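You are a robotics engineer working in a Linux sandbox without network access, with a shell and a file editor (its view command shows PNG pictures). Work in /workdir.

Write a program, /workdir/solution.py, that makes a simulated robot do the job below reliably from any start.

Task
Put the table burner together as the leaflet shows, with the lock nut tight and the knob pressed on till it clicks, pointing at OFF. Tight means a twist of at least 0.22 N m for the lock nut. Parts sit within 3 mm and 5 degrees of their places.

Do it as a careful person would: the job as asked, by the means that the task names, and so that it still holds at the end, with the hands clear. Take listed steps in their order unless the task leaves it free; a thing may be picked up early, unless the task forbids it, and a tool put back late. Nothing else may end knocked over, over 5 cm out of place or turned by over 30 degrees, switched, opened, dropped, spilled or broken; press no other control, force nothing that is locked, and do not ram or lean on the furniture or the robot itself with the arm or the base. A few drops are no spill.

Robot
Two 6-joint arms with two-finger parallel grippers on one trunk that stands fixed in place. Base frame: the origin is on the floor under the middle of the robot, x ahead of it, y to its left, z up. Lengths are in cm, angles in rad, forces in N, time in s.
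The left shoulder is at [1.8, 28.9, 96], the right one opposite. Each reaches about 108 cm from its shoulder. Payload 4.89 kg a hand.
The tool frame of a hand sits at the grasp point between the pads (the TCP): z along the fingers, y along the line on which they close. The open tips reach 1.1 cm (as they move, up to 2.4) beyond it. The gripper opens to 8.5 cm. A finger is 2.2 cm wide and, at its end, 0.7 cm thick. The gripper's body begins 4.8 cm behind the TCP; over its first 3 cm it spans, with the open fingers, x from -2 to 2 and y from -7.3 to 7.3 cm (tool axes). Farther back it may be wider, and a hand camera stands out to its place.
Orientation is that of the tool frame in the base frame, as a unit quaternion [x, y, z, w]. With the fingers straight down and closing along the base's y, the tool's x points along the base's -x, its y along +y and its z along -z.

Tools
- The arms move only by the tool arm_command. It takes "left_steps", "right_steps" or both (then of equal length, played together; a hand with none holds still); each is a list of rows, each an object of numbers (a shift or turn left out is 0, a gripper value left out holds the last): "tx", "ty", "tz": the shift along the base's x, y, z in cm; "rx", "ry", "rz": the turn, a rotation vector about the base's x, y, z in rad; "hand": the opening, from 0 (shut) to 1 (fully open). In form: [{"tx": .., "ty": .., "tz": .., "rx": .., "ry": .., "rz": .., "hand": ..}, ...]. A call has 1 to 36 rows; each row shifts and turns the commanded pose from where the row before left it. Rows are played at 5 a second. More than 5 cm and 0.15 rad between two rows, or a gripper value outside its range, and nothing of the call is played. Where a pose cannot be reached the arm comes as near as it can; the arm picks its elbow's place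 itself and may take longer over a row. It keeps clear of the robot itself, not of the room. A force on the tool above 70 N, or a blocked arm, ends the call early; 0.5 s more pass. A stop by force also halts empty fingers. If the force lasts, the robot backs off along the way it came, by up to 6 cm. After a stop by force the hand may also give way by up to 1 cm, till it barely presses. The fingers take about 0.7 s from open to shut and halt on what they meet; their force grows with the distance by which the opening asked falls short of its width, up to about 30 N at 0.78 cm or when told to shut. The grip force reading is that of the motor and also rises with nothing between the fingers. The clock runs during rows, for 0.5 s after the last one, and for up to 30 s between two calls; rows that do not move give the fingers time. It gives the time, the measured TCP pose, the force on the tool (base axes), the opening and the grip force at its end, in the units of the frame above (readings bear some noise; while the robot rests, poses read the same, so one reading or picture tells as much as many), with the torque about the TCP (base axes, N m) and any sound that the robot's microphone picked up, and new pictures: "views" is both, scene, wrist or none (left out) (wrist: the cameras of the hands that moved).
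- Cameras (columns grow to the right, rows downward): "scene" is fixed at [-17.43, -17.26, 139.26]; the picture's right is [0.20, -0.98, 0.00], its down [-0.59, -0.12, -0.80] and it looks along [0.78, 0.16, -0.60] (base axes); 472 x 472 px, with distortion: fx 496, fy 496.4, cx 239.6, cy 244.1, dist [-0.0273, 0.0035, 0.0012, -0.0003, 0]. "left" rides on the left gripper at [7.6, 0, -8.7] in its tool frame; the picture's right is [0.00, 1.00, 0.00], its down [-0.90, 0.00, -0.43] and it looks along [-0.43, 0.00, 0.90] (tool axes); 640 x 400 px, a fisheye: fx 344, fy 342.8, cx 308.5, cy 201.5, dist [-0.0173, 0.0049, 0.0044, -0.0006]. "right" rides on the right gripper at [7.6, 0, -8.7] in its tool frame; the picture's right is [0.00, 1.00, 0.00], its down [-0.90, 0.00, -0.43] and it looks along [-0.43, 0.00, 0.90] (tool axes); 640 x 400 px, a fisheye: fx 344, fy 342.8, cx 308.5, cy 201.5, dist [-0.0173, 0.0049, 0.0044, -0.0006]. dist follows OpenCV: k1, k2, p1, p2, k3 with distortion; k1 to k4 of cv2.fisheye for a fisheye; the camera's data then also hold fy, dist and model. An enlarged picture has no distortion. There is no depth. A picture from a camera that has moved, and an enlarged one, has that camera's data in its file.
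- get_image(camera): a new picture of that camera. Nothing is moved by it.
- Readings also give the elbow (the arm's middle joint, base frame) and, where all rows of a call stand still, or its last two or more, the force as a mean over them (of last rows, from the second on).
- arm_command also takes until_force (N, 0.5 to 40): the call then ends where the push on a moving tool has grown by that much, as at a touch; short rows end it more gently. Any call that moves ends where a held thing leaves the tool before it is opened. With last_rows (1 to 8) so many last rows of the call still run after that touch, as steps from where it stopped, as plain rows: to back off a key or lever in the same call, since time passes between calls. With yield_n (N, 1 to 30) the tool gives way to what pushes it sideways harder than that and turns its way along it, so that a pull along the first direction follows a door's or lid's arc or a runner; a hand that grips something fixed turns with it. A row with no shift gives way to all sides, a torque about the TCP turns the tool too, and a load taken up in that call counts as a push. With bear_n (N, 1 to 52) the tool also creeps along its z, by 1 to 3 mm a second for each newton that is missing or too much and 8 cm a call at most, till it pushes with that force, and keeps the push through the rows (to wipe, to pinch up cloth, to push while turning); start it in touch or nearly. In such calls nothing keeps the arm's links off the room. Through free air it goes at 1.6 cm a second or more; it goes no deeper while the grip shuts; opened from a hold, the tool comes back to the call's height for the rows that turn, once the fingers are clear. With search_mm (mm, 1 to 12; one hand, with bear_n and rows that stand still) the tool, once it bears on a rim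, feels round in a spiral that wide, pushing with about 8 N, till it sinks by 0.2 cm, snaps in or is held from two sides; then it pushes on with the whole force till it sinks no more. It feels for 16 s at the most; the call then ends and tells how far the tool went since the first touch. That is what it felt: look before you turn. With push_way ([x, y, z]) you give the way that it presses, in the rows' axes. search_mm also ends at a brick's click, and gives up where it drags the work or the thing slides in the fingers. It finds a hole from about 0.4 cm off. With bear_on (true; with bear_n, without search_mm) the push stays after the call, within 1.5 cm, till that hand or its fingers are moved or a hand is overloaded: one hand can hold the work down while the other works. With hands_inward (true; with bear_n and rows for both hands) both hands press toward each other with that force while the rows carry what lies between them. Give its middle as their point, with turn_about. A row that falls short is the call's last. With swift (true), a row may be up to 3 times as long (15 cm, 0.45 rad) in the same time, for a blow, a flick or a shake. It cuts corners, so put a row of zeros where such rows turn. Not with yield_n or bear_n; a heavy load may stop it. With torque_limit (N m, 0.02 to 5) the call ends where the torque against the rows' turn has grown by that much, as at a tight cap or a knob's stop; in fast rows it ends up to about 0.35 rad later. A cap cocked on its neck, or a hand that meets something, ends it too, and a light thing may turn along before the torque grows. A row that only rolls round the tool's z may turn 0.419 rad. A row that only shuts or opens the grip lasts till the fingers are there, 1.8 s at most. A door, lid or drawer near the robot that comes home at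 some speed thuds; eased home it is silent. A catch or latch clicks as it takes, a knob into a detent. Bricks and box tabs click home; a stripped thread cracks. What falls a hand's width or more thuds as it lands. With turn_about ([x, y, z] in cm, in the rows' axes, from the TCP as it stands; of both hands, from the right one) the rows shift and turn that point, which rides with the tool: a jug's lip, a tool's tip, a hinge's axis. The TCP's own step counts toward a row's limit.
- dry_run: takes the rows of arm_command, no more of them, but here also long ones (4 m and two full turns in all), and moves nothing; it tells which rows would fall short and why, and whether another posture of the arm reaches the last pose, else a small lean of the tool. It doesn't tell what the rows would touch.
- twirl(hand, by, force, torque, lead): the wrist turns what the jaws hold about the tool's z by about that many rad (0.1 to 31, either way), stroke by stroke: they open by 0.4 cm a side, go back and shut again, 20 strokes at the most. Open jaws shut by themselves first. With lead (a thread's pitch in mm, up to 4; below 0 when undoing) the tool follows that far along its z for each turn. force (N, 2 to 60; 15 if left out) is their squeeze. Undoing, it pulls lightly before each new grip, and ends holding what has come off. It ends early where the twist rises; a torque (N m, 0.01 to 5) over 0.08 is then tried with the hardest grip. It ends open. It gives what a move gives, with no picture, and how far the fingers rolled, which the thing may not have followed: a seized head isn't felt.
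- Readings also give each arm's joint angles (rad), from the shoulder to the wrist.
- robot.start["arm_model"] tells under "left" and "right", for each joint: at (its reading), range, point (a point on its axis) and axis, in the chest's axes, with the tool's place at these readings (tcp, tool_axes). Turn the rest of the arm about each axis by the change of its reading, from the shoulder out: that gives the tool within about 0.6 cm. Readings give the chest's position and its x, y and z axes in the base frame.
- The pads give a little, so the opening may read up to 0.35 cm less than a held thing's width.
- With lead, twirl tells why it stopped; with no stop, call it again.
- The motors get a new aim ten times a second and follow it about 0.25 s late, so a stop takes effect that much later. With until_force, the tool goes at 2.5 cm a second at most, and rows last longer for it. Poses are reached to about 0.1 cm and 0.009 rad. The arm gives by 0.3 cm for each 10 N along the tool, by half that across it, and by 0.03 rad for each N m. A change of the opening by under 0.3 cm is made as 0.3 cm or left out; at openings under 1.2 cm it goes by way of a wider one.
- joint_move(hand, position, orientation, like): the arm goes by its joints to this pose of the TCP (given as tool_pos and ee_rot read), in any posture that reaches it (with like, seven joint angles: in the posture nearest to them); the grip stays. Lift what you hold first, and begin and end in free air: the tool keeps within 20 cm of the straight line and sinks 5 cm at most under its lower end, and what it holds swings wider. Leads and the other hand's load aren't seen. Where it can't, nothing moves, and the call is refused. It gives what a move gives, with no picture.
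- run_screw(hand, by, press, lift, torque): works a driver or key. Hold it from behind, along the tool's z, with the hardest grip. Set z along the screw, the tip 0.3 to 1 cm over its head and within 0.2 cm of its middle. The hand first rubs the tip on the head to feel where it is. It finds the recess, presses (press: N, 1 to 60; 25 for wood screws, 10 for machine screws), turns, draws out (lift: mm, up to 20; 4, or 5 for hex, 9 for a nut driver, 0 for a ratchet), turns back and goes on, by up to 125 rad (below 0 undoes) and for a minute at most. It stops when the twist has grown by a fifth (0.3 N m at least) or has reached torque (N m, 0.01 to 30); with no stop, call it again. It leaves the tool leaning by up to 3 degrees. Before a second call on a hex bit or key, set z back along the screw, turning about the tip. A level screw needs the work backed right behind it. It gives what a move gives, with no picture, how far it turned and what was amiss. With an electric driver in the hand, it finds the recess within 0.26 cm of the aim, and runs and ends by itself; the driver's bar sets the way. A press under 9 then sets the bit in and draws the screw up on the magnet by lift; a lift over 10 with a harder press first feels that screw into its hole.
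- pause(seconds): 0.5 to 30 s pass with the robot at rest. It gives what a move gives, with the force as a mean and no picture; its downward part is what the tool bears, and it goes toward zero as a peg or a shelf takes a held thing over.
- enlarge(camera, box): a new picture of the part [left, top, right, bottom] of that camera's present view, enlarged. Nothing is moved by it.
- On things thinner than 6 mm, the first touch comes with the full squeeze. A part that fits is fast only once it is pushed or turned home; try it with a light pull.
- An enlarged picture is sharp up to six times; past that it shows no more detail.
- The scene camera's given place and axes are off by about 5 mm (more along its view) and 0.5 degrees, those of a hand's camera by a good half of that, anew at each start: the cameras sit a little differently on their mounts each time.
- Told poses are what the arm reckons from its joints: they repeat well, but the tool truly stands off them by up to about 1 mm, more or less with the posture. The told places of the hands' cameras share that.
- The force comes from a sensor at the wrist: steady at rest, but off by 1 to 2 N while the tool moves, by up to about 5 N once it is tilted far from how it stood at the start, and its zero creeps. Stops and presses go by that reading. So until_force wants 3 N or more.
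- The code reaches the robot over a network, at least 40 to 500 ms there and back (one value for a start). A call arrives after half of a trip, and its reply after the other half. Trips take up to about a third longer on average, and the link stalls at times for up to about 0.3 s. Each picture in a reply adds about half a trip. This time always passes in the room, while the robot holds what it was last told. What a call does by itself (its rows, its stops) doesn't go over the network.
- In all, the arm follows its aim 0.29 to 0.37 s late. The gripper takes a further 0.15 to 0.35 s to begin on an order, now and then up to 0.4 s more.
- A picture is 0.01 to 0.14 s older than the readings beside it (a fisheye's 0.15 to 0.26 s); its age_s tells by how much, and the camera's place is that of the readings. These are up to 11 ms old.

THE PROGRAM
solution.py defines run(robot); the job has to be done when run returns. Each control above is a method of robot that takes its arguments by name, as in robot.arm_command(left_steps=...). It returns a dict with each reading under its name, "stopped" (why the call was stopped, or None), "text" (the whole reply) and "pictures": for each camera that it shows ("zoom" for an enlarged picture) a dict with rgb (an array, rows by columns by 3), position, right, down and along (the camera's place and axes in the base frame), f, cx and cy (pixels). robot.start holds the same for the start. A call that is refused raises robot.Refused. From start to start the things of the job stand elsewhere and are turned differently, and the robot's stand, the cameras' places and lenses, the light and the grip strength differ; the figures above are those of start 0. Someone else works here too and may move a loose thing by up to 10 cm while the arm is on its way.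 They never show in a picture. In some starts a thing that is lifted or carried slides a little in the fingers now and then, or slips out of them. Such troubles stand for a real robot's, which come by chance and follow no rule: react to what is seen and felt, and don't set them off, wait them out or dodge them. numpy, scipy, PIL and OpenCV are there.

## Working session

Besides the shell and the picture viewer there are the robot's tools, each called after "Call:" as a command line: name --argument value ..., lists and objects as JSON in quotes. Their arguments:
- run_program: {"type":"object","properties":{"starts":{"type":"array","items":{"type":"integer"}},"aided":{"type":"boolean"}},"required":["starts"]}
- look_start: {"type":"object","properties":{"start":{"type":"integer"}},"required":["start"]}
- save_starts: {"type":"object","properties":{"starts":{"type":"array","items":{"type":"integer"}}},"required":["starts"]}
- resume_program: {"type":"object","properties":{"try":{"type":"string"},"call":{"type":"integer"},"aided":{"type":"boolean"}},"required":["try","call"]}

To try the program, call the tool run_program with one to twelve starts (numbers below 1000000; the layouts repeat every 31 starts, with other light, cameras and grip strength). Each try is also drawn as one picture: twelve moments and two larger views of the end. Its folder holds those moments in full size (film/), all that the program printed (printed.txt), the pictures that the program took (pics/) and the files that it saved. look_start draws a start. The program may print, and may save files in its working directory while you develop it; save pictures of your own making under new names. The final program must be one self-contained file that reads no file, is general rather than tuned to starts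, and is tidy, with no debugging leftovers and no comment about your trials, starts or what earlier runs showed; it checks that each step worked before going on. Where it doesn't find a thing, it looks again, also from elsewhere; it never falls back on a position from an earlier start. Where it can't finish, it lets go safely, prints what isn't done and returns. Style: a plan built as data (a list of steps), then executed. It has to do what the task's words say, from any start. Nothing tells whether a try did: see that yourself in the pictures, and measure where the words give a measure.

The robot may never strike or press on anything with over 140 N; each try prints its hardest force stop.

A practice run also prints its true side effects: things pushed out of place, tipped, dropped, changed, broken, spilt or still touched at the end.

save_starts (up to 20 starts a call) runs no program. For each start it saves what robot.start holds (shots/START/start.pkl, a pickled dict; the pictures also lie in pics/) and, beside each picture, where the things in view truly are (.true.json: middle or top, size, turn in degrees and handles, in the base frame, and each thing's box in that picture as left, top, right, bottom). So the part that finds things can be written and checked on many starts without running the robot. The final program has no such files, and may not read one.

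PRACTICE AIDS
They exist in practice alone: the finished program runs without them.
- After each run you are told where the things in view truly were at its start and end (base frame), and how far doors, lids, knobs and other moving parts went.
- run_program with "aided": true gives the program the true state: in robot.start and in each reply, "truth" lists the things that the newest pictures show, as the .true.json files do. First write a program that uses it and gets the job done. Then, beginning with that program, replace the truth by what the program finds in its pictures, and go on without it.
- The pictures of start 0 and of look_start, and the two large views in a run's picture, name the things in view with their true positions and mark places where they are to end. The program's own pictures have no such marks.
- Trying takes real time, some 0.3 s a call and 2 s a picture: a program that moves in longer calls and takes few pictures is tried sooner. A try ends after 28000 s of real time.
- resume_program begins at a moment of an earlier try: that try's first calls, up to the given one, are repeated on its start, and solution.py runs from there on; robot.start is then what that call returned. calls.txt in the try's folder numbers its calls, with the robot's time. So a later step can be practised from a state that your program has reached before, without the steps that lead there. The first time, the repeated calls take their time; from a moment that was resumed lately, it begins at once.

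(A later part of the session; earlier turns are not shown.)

Call:
run_program --starts '[1,5,9,20]' --aided true

```text
start 1: the program ran to its end; ended at 627 s after 219 calls; force stops 0; side effects: none; picture: runs/019_start1/film.png
truly, at the start (base frame, cm): burner body middle [56.5, -5.4, 78.8], turned 2.0 degrees; pan support middle [89.8, -19.9, 78.1], turned 174.0 degrees; pan support middle [90.2, -15.5, 78.1], turned 174.0 degrees; pan support middle [90.6, -11.1, 78.1], turned 174.0 degrees; pan support middle [91.1, -6.7, 78.1], turned 174.0 degrees; drip dish middle [31.6, 2.2, 74.7], turned 4.0 degrees; burner base middle [29.1, -18.9, 75.0], turned -11.0 degrees; small flame crown middle [74.5, -18.7, 75.0], turned -16.0 degrees; small enamel disc middle [80.9, -19.5, 74.7], turned 5.0 degrees; large flame crown middle [79.6, 6.0, 75.0], turned -1.0 degrees; enamel ring middle [76.8, -8.0, 74.7], turned -2.0 degrees; lock nut middle [41.2, -12.7, 74.6], turned 8.0 degrees; gas knob middle [40.3, -21.3, 75.1], turned -9.0 degrees; leaflet middle [49.9, 24.6, 87.3], turned 0.0 degrees; drying block middle [89.1, -13.2, 75.2], turned -6.0 degrees
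truly, at the end (base frame, cm): burner body middle [56.5, -5.4, 78.8], turned 2.0 degrees; pan support middle [89.8, -19.9, 78.1], turned 174.0 degrees; pan support middle [90.2, -15.5, 78.1], turned 174.0 degrees; pan support middle [90.6, -11.1, 78.1], turned 174.0 degrees; pan support middle [91.1, -6.7, 78.1], turned 174.0 degrees; drip dish middle [56.5, -4.2, 80.7], turned 0.0 degrees; burner base middle [56.5, -4.2, 81.8], turned -15.0 degrees; small flame crown middle [59.2, -6.4, 83.0], turned -16.0 degrees; small enamel disc middle [80.9, -19.5, 74.7], turned 5.0 degrees; large flame crown middle [79.6, 6.0, 75.0], turned -1.0 degrees; enamel ring middle [76.8, -8.0, 74.7], turned -2.0 degrees; lock nut middle [56.5, -4.2, 81.9], turned -7.0 degrees; gas knob middle [40.3, -21.3, 75.1], turned -9.0 degrees; leaflet middle [49.9, 24.6, 87.3], turned 0.0 degrees
The drip dish: dropped for a test
The burner base: dropped for a test
The small flame crown: dropped for a test
Stopped, as the small flame crown is not to be seen. Not done: small flame crown, small enamel disc, large flame crown, enamel ring, gas knob, pan support, pan support, pan support, pan support.

start 5: the program ran to its end; ended at 299 s after 129 calls; force stops 0; side effects: none; picture: runs/019_start5/film.png
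truly, at the start (base frame, cm): burner body middle [57.7, -6.2, 78.8], turned 2.0 degrees; pan support middle [93.0, -13.3, 78.1], turned -177.0 degrees; pan support middle [92.8, -9.0, 78.1], turned -177.0 degrees; pan support middle [92.6, -4.6, 78.1], turned -177.0 degrees; pan support middle [92.4, -0.2, 78.1], turned -177.0 degrees; drip dish middle [30.5, 6.5, 74.7], turned 2.0 degrees; burner base middle [28.4, -15.8, 75.0], turned -6.0 degrees; small flame crown middle [73.3, -21.1, 75.0], turned -5.0 degrees; small enamel disc middle [79.3, -20.7, 74.7], turned 8.0 degrees; large flame crown middle [79.2, 4.0, 75.0], turned -2.0 degrees; enamel ring middle [77.3, -9.2, 74.7], turned 0.0 degrees; lock nut middle [40.5, -12.8, 74.6], turned 4.0 degrees; gas knob middle [38.4, -21.5, 75.1], turned 5.0 degrees; leaflet middle [61.3, 26.5, 87.3], turned 0.0 degrees
truly, at the end (base frame, cm): burner body middle [57.7, -6.2, 78.8], turned 2.0 degrees; pan support middle [93.0, -13.3, 78.1], turned -177.0 degrees; pan support middle [92.8, -9.0, 78.1], turned -177.0 degrees; pan support middle [92.6, -4.6, 78.1], turned -177.0 degrees; pan support middle [92.4, -0.2, 78.1], turned -177.0 degrees; drip dish middle [51.1, -3.9, 83.0], turned -6.0 degrees; burner base middle [28.4, -15.8, 75.0], turned -6.0 degrees; small flame crown middle [73.3, -21.1, 75.0], turned -5.0 degrees; small enamel disc middle [79.3, -20.7, 74.7], turned 8.0 degrees; large flame crown middle [79.2, 4.0, 75.0], turned -2.0 degrees; enamel ring middle [77.3, -9.2, 74.7], turned 0.0 degrees; lock nut middle [40.5, -12.8, 74.6], turned 4.0 degrees; gas knob middle [38.4, -21.5, 75.1], turned 5.0 degrees; leaflet middle [61.3, 26.5, 87.3], turned 0.0 degrees
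The drip dish: it is not where it was
The drip dish: dropped for a test
The drip dish: it lies where the hand can't take it
The drip dish: it lies where the hand can't take it
The drip dish: it lies where the hand can't take it
The drip dish: it lies where the hand can't take it
The drip dish: it lies where the hand can't take it
The drip dish: it lies where the hand can't take it
The drip dish: it lies where the hand can't take it
The drip dish: it lies where the hand can't take it
Stopped, as the drip dish could not be put on. Not done: drip dish, burner base, lock nut, small flame crown, small enamel disc, large flame crown, enamel ring, gas knob, pan support, pan support, pan support, pan support.

start 9: the program ran to its end; ended at 521 s after 202 calls; force stops 0; side effects: none; picture: runs/019_start9/film.png
truly, at the start (base frame, cm): burner body middle [56.2, -6.4, 78.8], turned 4.0 degrees; pan support middle [92.6, -6.0, 78.1], turned -170.0 degrees; pan support middle [91.8, -1.7, 78.1], turned -170.0 degrees; pan support middle [91.0, 2.7, 78.1], turned -170.0 degrees; pan support middle [90.2, 7.0, 78.1], turned -170.0 degrees; drip dish middle [30.4, 0.8, 74.7], turned -1.0 degrees; burner base middle [30.1, -18.1, 75.0], turned 14.0 degrees; small flame crown middle [74.4, -19.8, 75.0], turned -3.0 degrees; small enamel disc middle [81.2, -22.3, 74.7], turned 16.0 degrees; large flame crown middle [78.3, 3.8, 75.0], turned -2.0 degrees; enamel ring middle [77.0, -9.8, 74.7], turned -5.0 degrees; lock nut middle [40.5, -14.8, 74.6], turned 3.0 degrees; gas knob middle [40.3, -22.6, 75.1], turned -1.0 degrees; leaflet middle [57.1, 24.4, 87.3], turned 4.0 degrees
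truly, at the end (base frame, cm): burner body middle [56.2, -6.4, 78.8], turned 4.0 degrees; pan support middle [92.6, -6.0, 78.1], turned -170.0 degrees; pan support middle [91.8, -1.7, 78.1], turned -170.0 degrees; pan support middle [91.0, 2.7, 78.1], turned -170.0 degrees; pan support middle [90.2, 7.0, 78.1], turned -170.0 degrees; drip dish middle [56.2, -5.1, 80.7], turned -4.0 degrees; burner base middle [56.2, -5.1, 81.8], turned 16.0 degrees; small flame crown middle [74.4, -19.8, 75.0], turned -3.0 degrees; small enamel disc middle [81.2, -22.3, 74.7], turned 16.0 degrees; large flame crown middle [78.3, 3.8, 75.0], turned -2.0 degrees; enamel ring middle [77.0, -9.8, 74.7], turned -5.0 degrees; lock nut middle [47.3, -10.6, 80.6], turned 5.0 degrees; gas knob middle [40.3, -22.6, 75.1], turned -1.0 degrees; leaflet middle [57.1, 24.4, 87.3], turned 4.0 degrees
The drip dish: it is not where it was
The lock nut: dropped for a test
The lock nut: it is not where it was
The lock nut: it is not where it was
The lock nut: it is not where it was
The lock nut: it is not where it was
The lock nut: it is not where it was
The lock nut: it is not where it was
The lock nut: it is not where it was
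The lock nut: it is not where it was
The lock nut: the fingers met something on their way down
Stopped, as the lock nut could not be put on. Not done: lock nut, small flame crown, small enamel disc, large flame crown, enamel ring, gas knob, pan support, pan support, pan support, pan support.

start 20: the program ran to its end; ended at 663 s after 295 calls; force stops 0; side effects: none; picture: runs/019_start20/film.png
truly, at the start (base frame, cm): burner body middle [57.0, -3.7, 78.8], turned 1.0 degrees; pan support middle [90.2, -9.0, 78.1], turned 168.0 degrees; pan support middle [91.1, -4.7, 78.1], turned 168.0 degrees; pan support middle [92.0, -0.4, 78.1], turned 168.0 degrees; pan support middle [93.0, 3.9, 78.1], turned 168.0 degrees; drip dish middle [33.8, 2.8, 74.7], turned 13.0 degrees; burner base middle [29.5, -16.9, 75.0], turned -20.0 degrees; small flame crown middle [68.4, -22.6, 75.0], turned 4.0 degrees; small enamel disc middle [79.6, -21.1, 74.7], turned 24.0 degrees; large flame crown middle [76.3, 5.5, 75.0], turned -3.0 degrees; enamel ring middle [77.2, -10.0, 74.7], turned 0.0 degrees; lock nut middle [40.7, -11.8, 74.6], turned -2.0 degrees; gas knob middle [41.5, -22.4, 75.1], turned 7.0 degrees; leaflet middle [64.1, 25.2, 87.3], turned 1.0 degrees; drying block middle [90.3, -2.2, 75.2], turned -12.0 degrees
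truly, at the end (base frame, cm): burner body middle [57.0, -3.7, 78.8], turned 1.0 degrees; pan support middle [90.2, -9.0, 78.1], turned 168.0 degrees; pan support middle [91.1, -4.7, 78.1], turned 168.0 degrees; pan support middle [92.0, -0.4, 78.1], turned 168.0 degrees; pan support middle [93.0, 3.9, 78.1], turned 168.0 degrees; drip dish middle [57.0, -2.4, 80.7], turned 9.0 degrees; burner base middle [36.6, -10.7, 75.8], turned -25.0 degrees; small flame crown middle [68.4, -22.6, 75.0], turned 4.0 degrees; small enamel disc middle [79.6, -21.1, 74.7], turned 24.0 degrees; large flame crown middle [76.3, 5.5, 75.0], turned -3.0 degrees; enamel ring middle [77.2, -10.0, 74.7], turned 0.0 degrees; lock nut middle [40.7, -11.8, 74.6], turned -2.0 degrees; gas knob middle [41.5, -22.4, 75.1], turned 7.0 degrees; leaflet middle [64.1, 25.2, 87.3], turned 1.0 degrees
truly, parts that move: pizza box right front ear turns from 90 (shut) to 0 (open) degrees: -0 at the start, -0 to -0 on the way, -0 at the end
The drip dish: dropped for a test
The burner base: dropped for a test
The burner base: it lies where the hand can't take it
The burner base: it is not where it was
The burner base: it is not where it was
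The burner base: it is not where it was
The burner base: it lies where the hand can't take it
The burner base: it is not where it was
The burner base: it lies where the hand can't take it
Stopped, as the burner base is not to be seen. Not done: burner base, lock nut, small flame crown, small enamel disc, large flame crown, enamel ring, gas knob, pan support, pan support, pan support, pan support.
```

```bash
cd /workdir; for s in 1 5; do echo "#### $s"; awk '/DROP/{p=1} p' runs/019_start$s/log.txt | grep -v "arm_command\|twirl\|track body" | cut -c1-330 | grep -v "STEP 2" | head -70; done
```

```text
#### 1
[48 99s] DROP at share 0.71 [ 54.39 -11.69  90.23] w 0.00
[48 99s] TROUBLE dropped for a test
[51 104s] search drip dish [([39.7, -1.9, 74.7], 0, np.float64(0.55)), ([39.7, -2.4, 74.8], 0, np.float64(0.52)), ([39.7, -2.4, 74.7], 0, np.float64(0.52)), ([40.2, -2.0, 74.7], 0, np.float64(0.43)), ([76.3, -10.7, 74.7], 0, np.float64(0.38))] 2.0s
[53 109s] change at [40.09 -2.15 74.  ]
[57 118s] search drip dish [([39.8, -2.3, 77.1], 26, np.float64(0.5)), ([39.8, -2.3, 77.0], 26, np.float64(0.49)), ([39.8, -2.3, 77.1], 26, np.float64(0.49)), ([39.6, -2.4, 77.5], 22, np.float64(0.43)), ([39.9, -2.3, 77.6], 13, np.float64(0.4))] 3.4s
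[57 118s] fallen [([39.4, -2.2, 77.4], 29, 0.52), ([39.4, -2.1, 77.4], 28, 0.56), ([39.4, -2.2, 77.4], 28, 0.54), ([39.5, -2.2, 77.5], 22, 0.59), ([39.5, -2.2, 77.7], 22, 0.64), ([39.4, -2.2, 77.4], 28, 0.57), ([39.7, -2.1, 77.2], 152, 0.84), ([39.7, -2.1, 77.2], 152, 0.84), ([39.6, -2.2, 77.6], 20, 0.59), ([42.2, -2.4, 83.3], 1
[57 118s] FOUND [39.51 -2.22 77.66] lean 22 0.64 ('TRUE', [39.4, -2.3, 78.0], 25)
[57 118s] grip 2.91 (True, 0.0, 1.4, np.float64(22.176697254601667))
[59 128s] track drip dish at [39.67 -2.24 77.37] lean 24.9 head 26.6 change [ 0.03 -0.03  0.37  0.89 -3.49 -1.01] match 0.97 colour 0.93 0.8s ('TRUE', [39.4, -2.3, 78.0], [73.5, 82.6], -6.0, 25)
[64 136s] track drip dish at [39.71 -2.38 80.21] lean 25.0 head 26.8 change [-0.06 -0.07 -0.11 -0.81  0.25  0.12] match 0.92 colour 1.00 0.8s ('TRUE', [39.4, -2.4, 80.8], [76.5, 85.2], -6.0, 25)
[64 136s] slide -0.01 0.92
[67 141s] track drip dish at [56.57 -4.16 86.21] lean 0.6 head 29.7 change [-0.01 -0.04 -0.1  -0.77  0.24 -0.03] match 0.90 colour 1.00 0.7s ('TRUE', [56.6, -4.2, 86.9], [86.1, 87.7], 0.0, 1)
[70 147s] track drip dish at [56.5  -4.14 84.29] lean 0.6 head 30.1 change [ 0.02  0.01 -0.01 -0.16  0.02 -0.05] match 0.92 colour 1.00 0.7s ('TRUE', [56.5, -4.1, 85.0], [84.1, 85.8], 0.0, 1)
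[72 153s] gap 0.09
[76 160s] track drip dish at [56.54 -4.13 79.97] lean 0.1 head 1.8 change [ 0.05  0.02 -0.03  0.09  0.01 -0.  ] match 0.97 colour 1.00 0.6s ('TRUE', [56.5, -4.2, 80.7], [80.0, 81.4], 0.0, 0)
[76 160s] confirm drip dish [ 0.05  0.02 -0.03  0.09  0.01 -0.  ] 0.97
[76 160s] ==== STEP 1 burner base
[78 164s] grip 0.96 (True, 0.0, 1.4, np.float64(0.0))
[80 169s] track burner base at [ 29.13 -18.87  73.97] lean 0.0 head 0.0 change [-0.05  0.   -0.02  0.    0.    0.  ] match 0.89 colour 1.00 0.9s ('TRUE', [29.1, -18.9, 75.0], [74.0, 76.0], -11.0, 0)
[85 178s] track burner base at [ 29.03 -18.84  77.  ] lean 0.2 head -0.6 change [-0.09  0.05 -0.02  0.16 -0.18 -0.59] match 0.87 colour 0.92 0.9s ('TRUE', [29.1, -18.8, 78.0], [77.0, 79.1], -12.0, 0)
[85 178s] slide 0.01 0.87
[87 183s] DROP at share 0.19 [37.55 -9.26 85.99] w 0.00
[87 183s] TROUBLE dropped for a test
[90 188s] search burner base [([33.6, -15.8, 74.9], 0, np.float64(0.89)), ([33.6, -15.8, 74.9], 0, np.float64(0.89)), ([33.5, -15.4, 74.9], 0, np.float64(0.58)), ([33.0, -15.4, 75.0], 0, np.float64(0.54)), ([39.1, 19.5, 75.0], 0, np.float64(0.44))] 1.7s
[91 188s] track burner base at [ 33.71 -15.71  73.92] lean 0.0 head 0.0 change [ 0.07  0.05 -0.01  0.    0.    0.  ] match 0.88 colour 1.00 0.6s ('TRUE', [33.7, -15.7, 75.0], [74.0, 76.0], -14.0, 0)
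[92 188s] track burner base at [ 33.72 -15.7   76.23] lean 180.0 head 0.0 change [ 0.01 -0.01 -0.32  0.    0.    0.  ] match 0.66 colour 1.00 0.7s ('TRUE', [33.7, -15.7, 75.0], [74.0, 76.0], -14.0, 0)
[92 188s] flip 0.88 0.66
[92 188s] FOUND [ 33.71 -15.71  74.92] lean 0 0.88 ('TRUE', [33.7, -15.7, 75.0], 0)
[92 188s] grip 0.64 (True, 0.0, 1.4, np.float64(0.0))
[94 196s] track burner base at [ 33.66 -15.73  73.97] lean 0.0 head 0.0 change [-0.05 -0.02 -0.03  0.    0.    0.  ] match 0.88 colour 0.94 0.9s ('TRUE', [33.7, -15.7, 75.0], [74.0, 76.0], -14.0, 0)
[99 205s] track burner base at [ 33.6  -15.65  76.96] lean 0.4 head -0.2 change [-0.03  0.07 -0.02  0.27 -0.03 -0.19] match 0.89 colour 0.92 0.9s ('TRUE', [33.6, -15.6, 78.0], [76.9, 79.0], -14.0, 0)
[99 205s] slide -0.00 0.89
[102 211s] track burner base at [56.46 -4.13 85.61] lean 0.1 head -0.2 change [-0.    0.02 -0.02  0.17  0.05 -0.  ] match 0.92 colour 1.00 0.8s ('TRUE', [56.5, -4.1, 86.6], [85.6, 87.7], -14.0, 0)
[105 216s] track burner base at [56.47 -4.11 84.35] lean 0.3 head -0.3 change [-0.02  0.03  0.    0.08 -0.12 -0.16] match 0.92 colour 1.00 0.9s ('TRUE', [56.5, -4.1, 85.4], [84.3, 86.4], -14.0, 0)
[107 222s] gap -0.02
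[111 230s] track burner base at [56.5  -4.16 80.76] lean 0.1 head 1.8 change [ 0.01 -0.   -0.03  0.02 -0.02 -0.  ] match 0.92 colour 1.00 0.8s ('TRUE', [56.5, -4.2, 81.8], [80.8, 82.8], -15.0, 0)
[111 230s] confirm burner base [ 0.01 -0.   -0.03  0.02 -0.02 -0.  ] 0.92
[113 233s] grip 0.85 (True, 0.0, 1.4, np.float64(0.0))
[115 238s] track lock nut at [ 41.15 -12.69  73.98] lean 0.0 head 0.0 change [-0.09  0.01 -0.02  0.    0.    0.  ] match 0.80 colour 1.00 0.6s ('TRUE', [41.2, -12.7, 74.6], [74.0, 75.2], 8.0, 0)
[120 247s] track lock nut at [ 41.18 -12.66  76.89] lean 0.2 head 0.0 change [ 0.05  0.03 -0.01  0.15 -0.01  0.  ] match 0.80 colour 1.00 0.6s ('TRUE', [41.1, -12.7, 77.5], [76.9, 78.1], 8.0, 0)
[120 247s] track lock nut at [ 41.23 -12.67  76.84] lean 0.8 head -0.0 change [ 0.1   0.02 -0.06 -0.36 -0.66 -0.  ] match 0.78 colour 1.00 0.4s ('TRUE', [41.1, -12.7, 77.5], [76.9, 78.1], 8.0, 0)
[120 247s] slide 0.01 0.80
[123 252s] track lock nut at [56.44 -4.16 84.61] lean 0.2 head 0.0 change [-0.03 -0.01  0.01 -0.01 -0.12  0.  ] match 0.77 colour 1.00 0.4s ('TRUE', [56.4, -4.2, 85.3], [84.7, 85.9], 8.0, 0)
[123 252s] track lock nut at [56.47 -4.18 84.58] lean 0.9 head 0.0 change [ 0.01 -0.03 -0.03 -0.64 -0.76  0.  ] match 0.77 colour 1.00 0.2s ('TRUE', [56.4, -4.2, 85.3], [84.7, 85.9], 8.0, 0)
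[126 257s] track lock nut at [56.44 -4.19 84.38] lean 0.3 head -0.6 change [ 0.01 -0.02 -0.01 -0.1  -0.1   0.  ] match 0.76 colour 1.00 0.6s ('TRUE', [56.4, -4.2, 85.0], [84.4, 85.7], 7.0, 0)
[126 257s] track lock nut at [56.47 -4.2  84.35] lean 1.0 head -0.6 change [ 0.04 -0.03 -0.04 -0.71 -0.57 -0.  ] match 0.76 colour 1.00 0.3s ('TRUE', [56.4, -4.2, 85.0], [84.4, 85.7], 7.0, 0)
[128 262s] gap 0.89
[139 448s] track lock nut at [56.52 -4.15 81.23] lean 0.2 head 1.8 change [ 0.03  0.01 -0.07  0.16  0.23 -0.  ] match 0.87 colour 1.00 0.6s ('TRUE', [56.5, -4.2, 81.9], [81.3, 82.5], -7.0, 0)
[139 448s] confirm lock nut [ 0.03  0.01 -0.07  0.16  0.23 -0.  ] 0.87
[139 448s] ==== STEP 3 small flame crown
[141 452s] grip 1.45 (True, 0.0, 1.4, np.float64(0.0))
[143 457s] track small flame crown at [ 74.54 -18.66  73.99] lean 0.0 head 0.0 change [-0.02  0.02 -0.    0.    0.    0.  ] match 0.95 colour 1.00 0.9s ('TRUE', [74.5, -18.7, 75.0], [74.0, 76.0], -16.0, 0)
[148 466s] track small flame crown at [ 74.62 -18.63  76.98] lean 0.1 head -0.0 change [-0.01  0.06 -0.    0.08 -0.01 -0.  ] match 0.92 colour 0.94 0.7s ('TRUE', [74.6, -18.7, 78.0], [77.0, 79.0], -16.0, 0)
[148 466s] slide 0.00 0.92
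[150 473s] DROP at share 0.92 [56.44 -4.16 87.74] w 0.00
[150 473s] TROUBLE dropped for a test
[153 478s] track small flame crown at [56.42 -4.1  82.14] lean 1.0 head 1.8 change [-0.07  0.06 -0.36  0.22  1.01 -0.  ] match 0.27 colour 0.11 0.8s ('TRUE', [59.2, -6.4, 83.0], [80.8, 85.3], -16.0, 35)
[153 478s] confirm small flame crown [-0.07  0.06 -0.36  0.22  1.01 -0.  ] 0.27
[155 483s] track small flame crown at [56.42 -4.18 82.07] lean 1.0 head 1.8 change [-0.07 -0.03 -0.42  0.34  0.99 -0.  ] match 0.26 colour 0.06 0.7s ('TRUE', [59.2, -6.4, 83.0], [80.8, 85.3], -16.0, 35)
[155 483s] confirm small flame crown [-0.07 -0.03 -0.42  0.34  0.99 -0.  ] 0.26
[157 487s] search small flame crown [([55.8, 20.4, 75.0], 0, np.float64(0.5)), ([57.2, 20.7, 75.0], 0, np.float64(0.49)), ([67.3, 19.9, 75.0], 0, np.float64(0.49)), ([45.1, 19.1, 75.0], 0, np.float64(0.47)), ([40.0, -20.9, 75.0], 0, np.float64(0.44))] 1.4s
[158 487s] track small flame crown at [55.83 20.03 73.99] lean 0.0 head 0.0 change [ 0.01 -0.38 -0.01  0.    0.    0.  ] match 0.50 colour 0.00 0.8s ('TRUE', [59.2, -6.4, 83.0], [80.8, 85.3], -16.0, 35)
[159 487s] track small flame crown at [55.84 20.04 73.95] lean 0.0 head 0.0 change [-1.32 -0.65 -0.06  0.    0.    0.  ] match 0.47 colour 0.00 0.7s ('TRUE', [59.2, -6.4, 83.0], [80.8, 85.3], -16.0, 35)
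[160 487s] track small flame crown at [67.54 20.08 74.03] lean 0.0 head 0.0 change [0.28 0.21 0.   0.   0.   0.  ] match 0.44 colour 0.00 0.7s ('TRUE', [59.2, -6.4, 83.0], [80.8, 85.3], -16.0, 35)
[161 487s] track small flame crown at [45.34 19.3  73.92] lean 0.0 head 0.0 change [ 0.23  0.17 -0.06  0.    0.    0.  ] match 0.46 colour 0.00 0.8s ('TRUE', [59.2, -6.4, 83.0], [80.8, 85.3], -16.0, 35)
[163 496s] change at [59.29 -5.75 81.3 ]
[167 504s] search small flame crown [([59.3, -6.3, 82.3], 18, np.float64(0.38)), ([59.4, -6.2, 83.1], 52, np.float64(0.37)), ([59.4, -6.7, 82.3], 29, np.float64(0.36)), ([58.6, -6.1, 83.9], 116, np.float64(0.36)), ([58.7, -6.0, 84.3], 36, np.float64(0.35))] 2.8s
[167 504s] fallen [([59.6, -6.4, 82.2], 31, 0.38), ([59.4, -6.3, 82.9], 61, 0.39), ([59.5, -6.5, 82.4], 34, 0.47), ([58.8, -6.2, 83.3], 118, 0.46), ([58.8, -5.8, 83.9], 45, 0.35), ([58.7, -5.9, 84.8], 50, 0.32), ([59.5, -6.5, 83.4], 145, 0.37), ([59.7, -6.5, 82.4], 61, 0.4), ([59.5, -6.6, 83.5], 149, 0.41), ([59.3, -6.8, 83.0], 
[167 504s] search small flame crown [([59.7, -6.4, 81.7], 62, np.float64(0.38)), ([59.3, -5.7, 81.1], 40, np.float64(0.36)), ([59.6, -5.8, 81.2], 40, np.float64(0.36)), ([59.2, -5.6, 81.4], 65, np.float64(0.36)), ([59.5, -5.6, 81.0], 42, np.float64(0.34))] 2.2s
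[167 504s] fallen [([59.7, -6.7, 81.9], 69, 0.43), ([59.5, -5.8, 81.9], 48, 0.41), ([59.6, -5.7, 81.5], 51, 0.34), ([59.1, -5.6, 81.2], 65, 0.37), ([59.7, -5.8, 81.8], 55, 0.39), ([59.2, -6.3, 82.5], 120, 0.42), ([59.9, -6.1, 81.3], 59, 0.39), ([59.1, -6.1, 83.0], 100, 0.42), ([59.6, -4.5, 78.8], 59, 0.45), ([59.5, -5.9, 80.1], 
#### 5
[51 104s] DROP at share 0.83 [ 57.79 -13.06  89.19] w 0.00
[51 104s] TROUBLE dropped for a test
[54 108s] track drip dish at [57.68 -5.13 79.79] lean 1.8 head 2.1 change [ 0.03 -0.13 -0.22  1.59  0.6   0.  ] match 0.12 colour 0.17 0.6s ('TRUE', [51.1, -3.9, 83.0], [80.1, 85.9], -6.0, 13)
[54 108s] confirm drip dish [ 0.03 -0.13 -0.22  1.59  0.6   0.  ] 0.12
[56 113s] track drip dish at [57.54 -5.01 79.88] lean 2.1 head 2.0 change [-0.1  -0.01 -0.12  0.09 -2.09  0.  ] match 0.10 colour 0.39 0.5s ('TRUE', [51.1, -3.9, 83.0], [80.1, 85.9], -6.0, 13)
[56 113s] confirm drip dish [-0.1  -0.01 -0.12  0.09 -2.09  0.  ] 0.10
[58 117s] search drip dish [([51.0, -3.7, 74.7], 0, np.float64(0.37)), ([51.1, -2.9, 74.7], 0, np.float64(0.32)), ([57.0, -1.5, 74.7], 0, np.float64(0.0)), ([57.6, -2.7, 74.7], 0, np.float64(0.0)), ([57.6, -3.9, 74.7], 0, np.float64(0.0))] 1.9s
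[60 121s] change at [51.24 -3.8  80.01]
[64 129s] search drip dish [([51.6, -4.2, 81.8], 171, np.float64(0.52)), ([51.7, -4.1, 81.6], 171, np.float64(0.44)), ([51.6, -4.1, 81.7], 173, np.float64(0.43)), ([51.3, -3.9, 82.8], 3, np.float64(0.43)), ([51.6, -4.3, 81.7], 162, np.float64(0.43))] 5.1s
[64 129s] fallen [([51.5, -3.8, 82.3], 174, 0.6), ([51.3, -3.9, 82.1], 166, 0.8), ([51.3, -3.9, 82.1], 166, 0.78), ([51.2, -3.9, 82.7], 3, 0.46), ([51.3, -3.9, 82.2], 168, 0.87), ([51.2, -3.9, 82.5], 4, 0.48), ([51.2, -3.9, 82.5], 5, 0.48), ([51.2, -3.9, 82.4], 5, 0.48), ([51.5, -3.8, 82.3], 174, 0.61), ([51.2, -3.9, 82.5], 7, 0
[64 129s] FOUND [51.27 -3.9  82.17] lean 168 0.87 ('TRUE', [51.1, -3.9, 83.0], 13)
[64 129s] grip inf None
[64 129s] TROUBLE it lies where the hand can't take it
[67 140s] search drip dish [([60.7, 21.0, 74.7], 0, np.float64(0.32)), ([52.6, -4.5, 74.7], 0, np.float64(0.31)), ([49.1, -0.9, 74.7], 0, np.float64(0.31)), ([59.1, -2.7, 74.7], 0, np.float64(0.0)), ([59.1, -5.1, 74.7], 0, np.float64(0.0))] 1.8s
[69 145s] change at [51.24 -3.8  80.01]
[73 152s] search drip dish [([51.6, -4.1, 81.7], 174, np.float64(0.46)), ([51.3, -4.0, 82.4], 10, np.float64(0.43)), ([51.3, -4.0, 82.4], 9, np.float64(0.43)), ([51.3, -3.9, 82.8], 3, np.float64(0.42)), ([51.5, -4.2, 82.1], 159, np.float64(0.39))] 5.4s
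[73 152s] fallen [([51.3, -3.9, 82.2], 169, 0.77), ([51.2, -3.9, 82.7], 8, 0.47), ([51.2, -3.9, 82.6], 8, 0.53), ([51.2, -3.9, 82.6], 3, 0.46), ([51.3, -3.9, 82.2], 168, 0.86), ([51.2, -3.9, 82.5], 6, 0.48), ([51.2, -3.9, 82.5], 4, 0.48), ([51.0, -3.7, 82.5], 160, 0.63), ([51.1, -3.8, 82.3], 156, 0.67), ([51.2, -3.9, 82.5], 5, 0
[73 152s] FOUND [51.27 -3.91 82.16] lean 168 0.86 ('TRUE', [51.1, -3.9, 83.0], 13)
[73 152s] grip inf None
[73 152s] TROUBLE it lies where the hand can't take it
[76 164s] search drip dish [([52.6, -4.5, 74.7], 0, np.float64(0.31)), ([59.4, -3.3, 74.7], 0, np.float64(0.0)), ([59.1, -5.4, 74.7], 0, np.float64(0.0)), ([60.0, -4.5, 74.7], 0, np.float64(0.0)), ([59.1, -2.1, 74.7], 0, np.float64(0.0))] 1.6s
[78 169s] change at [51.24 -3.8  80.01]
[82 176s] search drip dish [([51.6, -4.2, 81.8], 170, np.float64(0.51)), ([51.3, -4.0, 82.4], 11, np.float64(0.44)), ([51.3, -3.9, 82.8], 3, np.float64(0.43)), ([51.7, -4.1, 81.5], 173, np.float64(0.42)), ([51.6, -4.3, 81.7], 162, np.float64(0.42))] 4.9s
[82 176s] fallen [([51.3, -3.9, 82.2], 169, 0.82), ([51.2, -3.9, 82.7], 8, 0.51), ([51.2, -3.9, 82.6], 4, 0.46), ([51.0, -3.7, 82.6], 160, 0.63), ([51.3, -3.9, 82.2], 167, 0.89), ([51.2, -3.9, 82.5], 6, 0.48), ([51.2, -3.9, 82.5], 6, 0.48), ([51.2, -3.9, 82.4], 5, 0.49), ([51.2, -3.8, 82.3], 154, 0.62), ([51.1, -3.8, 82.4], 158,
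[82 176s] FOUND [51.26 -3.91 82.19] lean 167 0.89 ('TRUE', [51.1, -3.9, 83.0], 13)
[82 176s] grip inf None
[82 176s] TROUBLE it lies where the hand can't take it
[85 187s] search drip dish [([60.8, 21.1, 74.7], 0, np.float64(0.32)), ([52.6, -4.5, 74.7], 0, np.float64(0.31)), ([49.0, -1.1, 74.7], 0, np.float64(0.3)), ([59.1, -2.7, 74.7], 0, np.float64(0.0)), ([59.1, -5.1, 74.7], 0, np.float64(0.0))] 1.5s
[87 192s] change at [51.24 -3.8  80.01]
[91 200s] search drip dish [([51.6, -4.2, 81.8], 171, np.float64(0.52)), ([51.3, -4.0, 82.4], 10, np.float64(0.43)), ([51.3, -4.0, 82.8], 4, np.float64(0.42)), ([51.4, -4.1, 82.5], 6, np.float64(0.4)), ([51.4, -4.1, 82.5], 6, np.float64(0.4))] 4.6s
[91 200s] fallen [([51.3, -3.9, 82.2], 169, 0.82), ([51.2, -3.9, 82.7], 8, 0.52), ([51.2, -3.9, 82.7], 5, 0.47), ([51.2, -3.9, 82.4], 5, 0.49), ([51.2, -3.9, 82.4], 5, 0.5), ([51.3, -3.9, 82.2], 167, 0.86), ([51.2, -3.9, 82.5], 5, 0.46), ([51.2, -3.8, 82.3], 155, 0.68), ([51.1, -3.8, 82.5], 160, 0.61), ([51.2, -3.9, 82.3], 153, 
[91 200s] FOUND [51.26 -3.92 82.18] lean 167 0.86 ('TRUE', [51.1, -3.9, 83.0], 13)
[91 200s] grip inf None
[91 200s] TROUBLE it lies where the hand can't take it
[94 210s] search drip dish [([52.7, -4.5, 74.7], 0, np.float64(0.31)), ([59.1, -3.3, 74.7], 0, np.float64(0.0)), ([60.0, -4.2, 74.7], 0, np.float64(0.0)), ([59.4, -5.4, 74.7], 0, np.float64(0.0)), ([58.8, -1.8, 74.7], 0, np.float64(0.0))] 1.1s
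[96 214s] change at [51.24 -3.8  80.01]
[100 222s] search drip dish [([51.6, -4.2, 81.8], 171, np.float64(0.53)), ([51.8, -4.1, 81.5], 174, np.float64(0.46)), ([51.3, -4.0, 82.8], 3, np.float64(0.44)), ([51.3, -4.1, 82.4], 10, np.float64(0.43)), ([51.8, -4.3, 81.5], 167, np.float64(0.43))] 4.6s
[100 222s] fallen [([51.3, -3.9, 82.2], 174, 0.66), ([51.4, -3.8, 82.3], 171, 0.58), ([51.2, -3.9, 82.7], 4, 0.47), ([51.2, -4.0, 82.6], 8, 0.53), ([51.3, -3.9, 82.2], 169, 0.84), ([51.2, -3.9, 82.5], 4, 0.47), ([51.2, -3.9, 82.4], 6, 0.5), ([51.2, -3.9, 82.5], 5, 0.47), ([51.2, -3.8, 82.3], 155, 0.68), ([51.1, -3.8, 82.4], 154,
[100 222s] FOUND [51.28 -3.93 82.19] lean 169 0.84 ('TRUE', [51.1, -3.9, 83.0], 13)
[100 222s] grip inf None
[100 222s] TROUBLE it lies where the hand can't take it
[103 233s] search drip dish [([60.8, 21.1, 74.7], 0, np.float64(0.33)), ([59.9, 20.7, 74.7], 0, np.float64(0.31)), ([52.6, -4.5, 74.7], 0, np.float64(0.31)), ([59.1, -2.7, 74.7], 0, np.float64(0.0)), ([59.1, -5.1, 74.7], 0, np.float64(0.0))] 1.6s
[105 238s] change at [51.24 -3.8  80.01]
[109 245s] search drip dish [([51.6, -4.1, 81.8], 171, np.float64(0.53)), ([51.3, -4.0, 82.4], 11, np.float64(0.44)), ([51.6, -4.1, 81.7], 173, np.float64(0.43)), ([51.3, -4.0, 82.4], 9, np.float64(0.43)), ([51.8, -4.1, 81.5], 174, np.float64(0.43))] 3.4s
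[109 245s] fallen [([51.3, -3.9, 82.2], 173, 0.68), ([51.2, -3.9, 82.6], 8, 0.52), ([51.3, -3.9, 82.2], 170, 0.78), ([51.2, -3.9, 82.6], 8, 0.53), ([51.1, -3.7, 82.5], 161, 0.61), ([51.3, -3.9, 82.2], 167, 0.85), ([51.2, -3.9, 82.7], 4, 0.45), ([51.2, -3.9, 82.4], 6, 0.48), ([51.0, -3.7, 82.5], 161, 0.66), ([51.1, -3.8, 82.4], 1
[109 245s] FOUND [51.28 -3.91 82.15] lean 167 0.85 ('TRUE', [51.1, -3.9, 83.0], 13)
[109 245s] grip inf None
[109 245s] TROUBLE it lies where the hand can't take it
[112 255s] search drip dish [([52.7, -4.6, 74.7], 0, np.float64(0.31)), ([59.1, -3.0, 74.7], 0, np.float64(0.0)), ([60.0, -4.2, 74.7], 0, np.float64(0.0)), ([58.8, -5.7, 74.7], 0, np.float64(0.0))] 1.4s
[114 259s] change at [51.24 -3.8  80.01]
[118 266s] search drip dish [([51.7, -4.1, 81.8], 174, np.float64(0.46)), ([51.6, -4.3, 81.6], 161, np.float64(0.45)), ([51.3, -3.9, 82.8], 3, np.float64(0.44)), ([51.8, -4.1, 81.5], 174, np.float64(0.44)), ([51.4, -4.1, 82.5], 6, np.float64(0.4))] 3.9s
[118 266s] fallen [([51.4, -3.8, 82.3], 174, 0.58), ([51.3, -3.9, 82.2], 167, 0.89), ([51.2, -3.9, 82.7], 4, 0.46), ([51.4, -3.8, 82.3], 171, 0.59), ([51.2, -3.9, 82.4], 6, 0.5), ([51.2, -3.9, 82.3], 153, 0.54), ([51.2, -3.9, 82.5], 5, 0.48), ([51.2, -3.8, 82.3], 156, 0.68), ([51.2, -3.9, 82.5], 5, 0.48), ([51.2, -3.9, 82.5], 4,
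[118 266s] FOUND [51.29 -3.92 82.16] lean 167 0.89 ('TRUE', [51.1, -3.9, 83.0], 13)
[118 266s] grip inf None
[118 266s] TROUBLE it lies where the hand can't take it
[121 277s] search drip dish [([60.8, 21.0, 74.7], 0, np.float64(0.33)), ([49.0, -1.0, 74.7], 0, np.float64(0.31)), ([52.6, -4.5, 74.7], 0, np.float64(0.31)), ([59.1, -2.7, 74.7], 0, np.float64(0.0)), ([60.0, -3.9, 74.7], 0, np.float64(0.0))] 1.8s
[123 281s] change at [51.24 -3.8  80.01]
[127 289s] search drip dish [([51.6, -4.1, 81.8], 173, np.float64(0.48)), ([51.6, -4.3, 81.6], 161, np.float64(0.47)), ([51.3, -3.9, 82.8], 3, np.float64(0.43)), ([51.7, -4.1, 81.6], 174, np.float64(0.43)), ([51.3, -3.9, 82.7], 2, np.float64(0.42))] 4.1s
[127 289s] fallen [([51.4, -3.8, 82.3], 173, 0.59), ([51.3, -3.9, 82.2], 167, 0.88), ([51.2, -3.9, 82.6], 5, 0.46), ([51.0, -3.8, 82.5], 159, 0.63), ([51.2, -3.9, 82.5], 6, 0.48), ([51.2, -3.9, 82.4], 5, 0.5), ([51.2, -3.9, 82.6], 6, 0.46), ([51.2, -3.9, 82.5], 5, 0.48), ([51.0, -3.8, 82.5], 159, 0.64), ([51.0, -3.8, 82.5], 158,
[127 289s] FOUND [51.26 -3.91 82.18] lean 167 0.88 ('TRUE', [51.1, -3.9, 83.0], 13)
[127 289s] grip inf None
[127 289s] TROUBLE it lies where the hand can't take it
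[128 296s] FAILED the drip dish could not be put on [('drip dish', [51.1, -3.9, 83.0], 13)]
[129 299s] END
```

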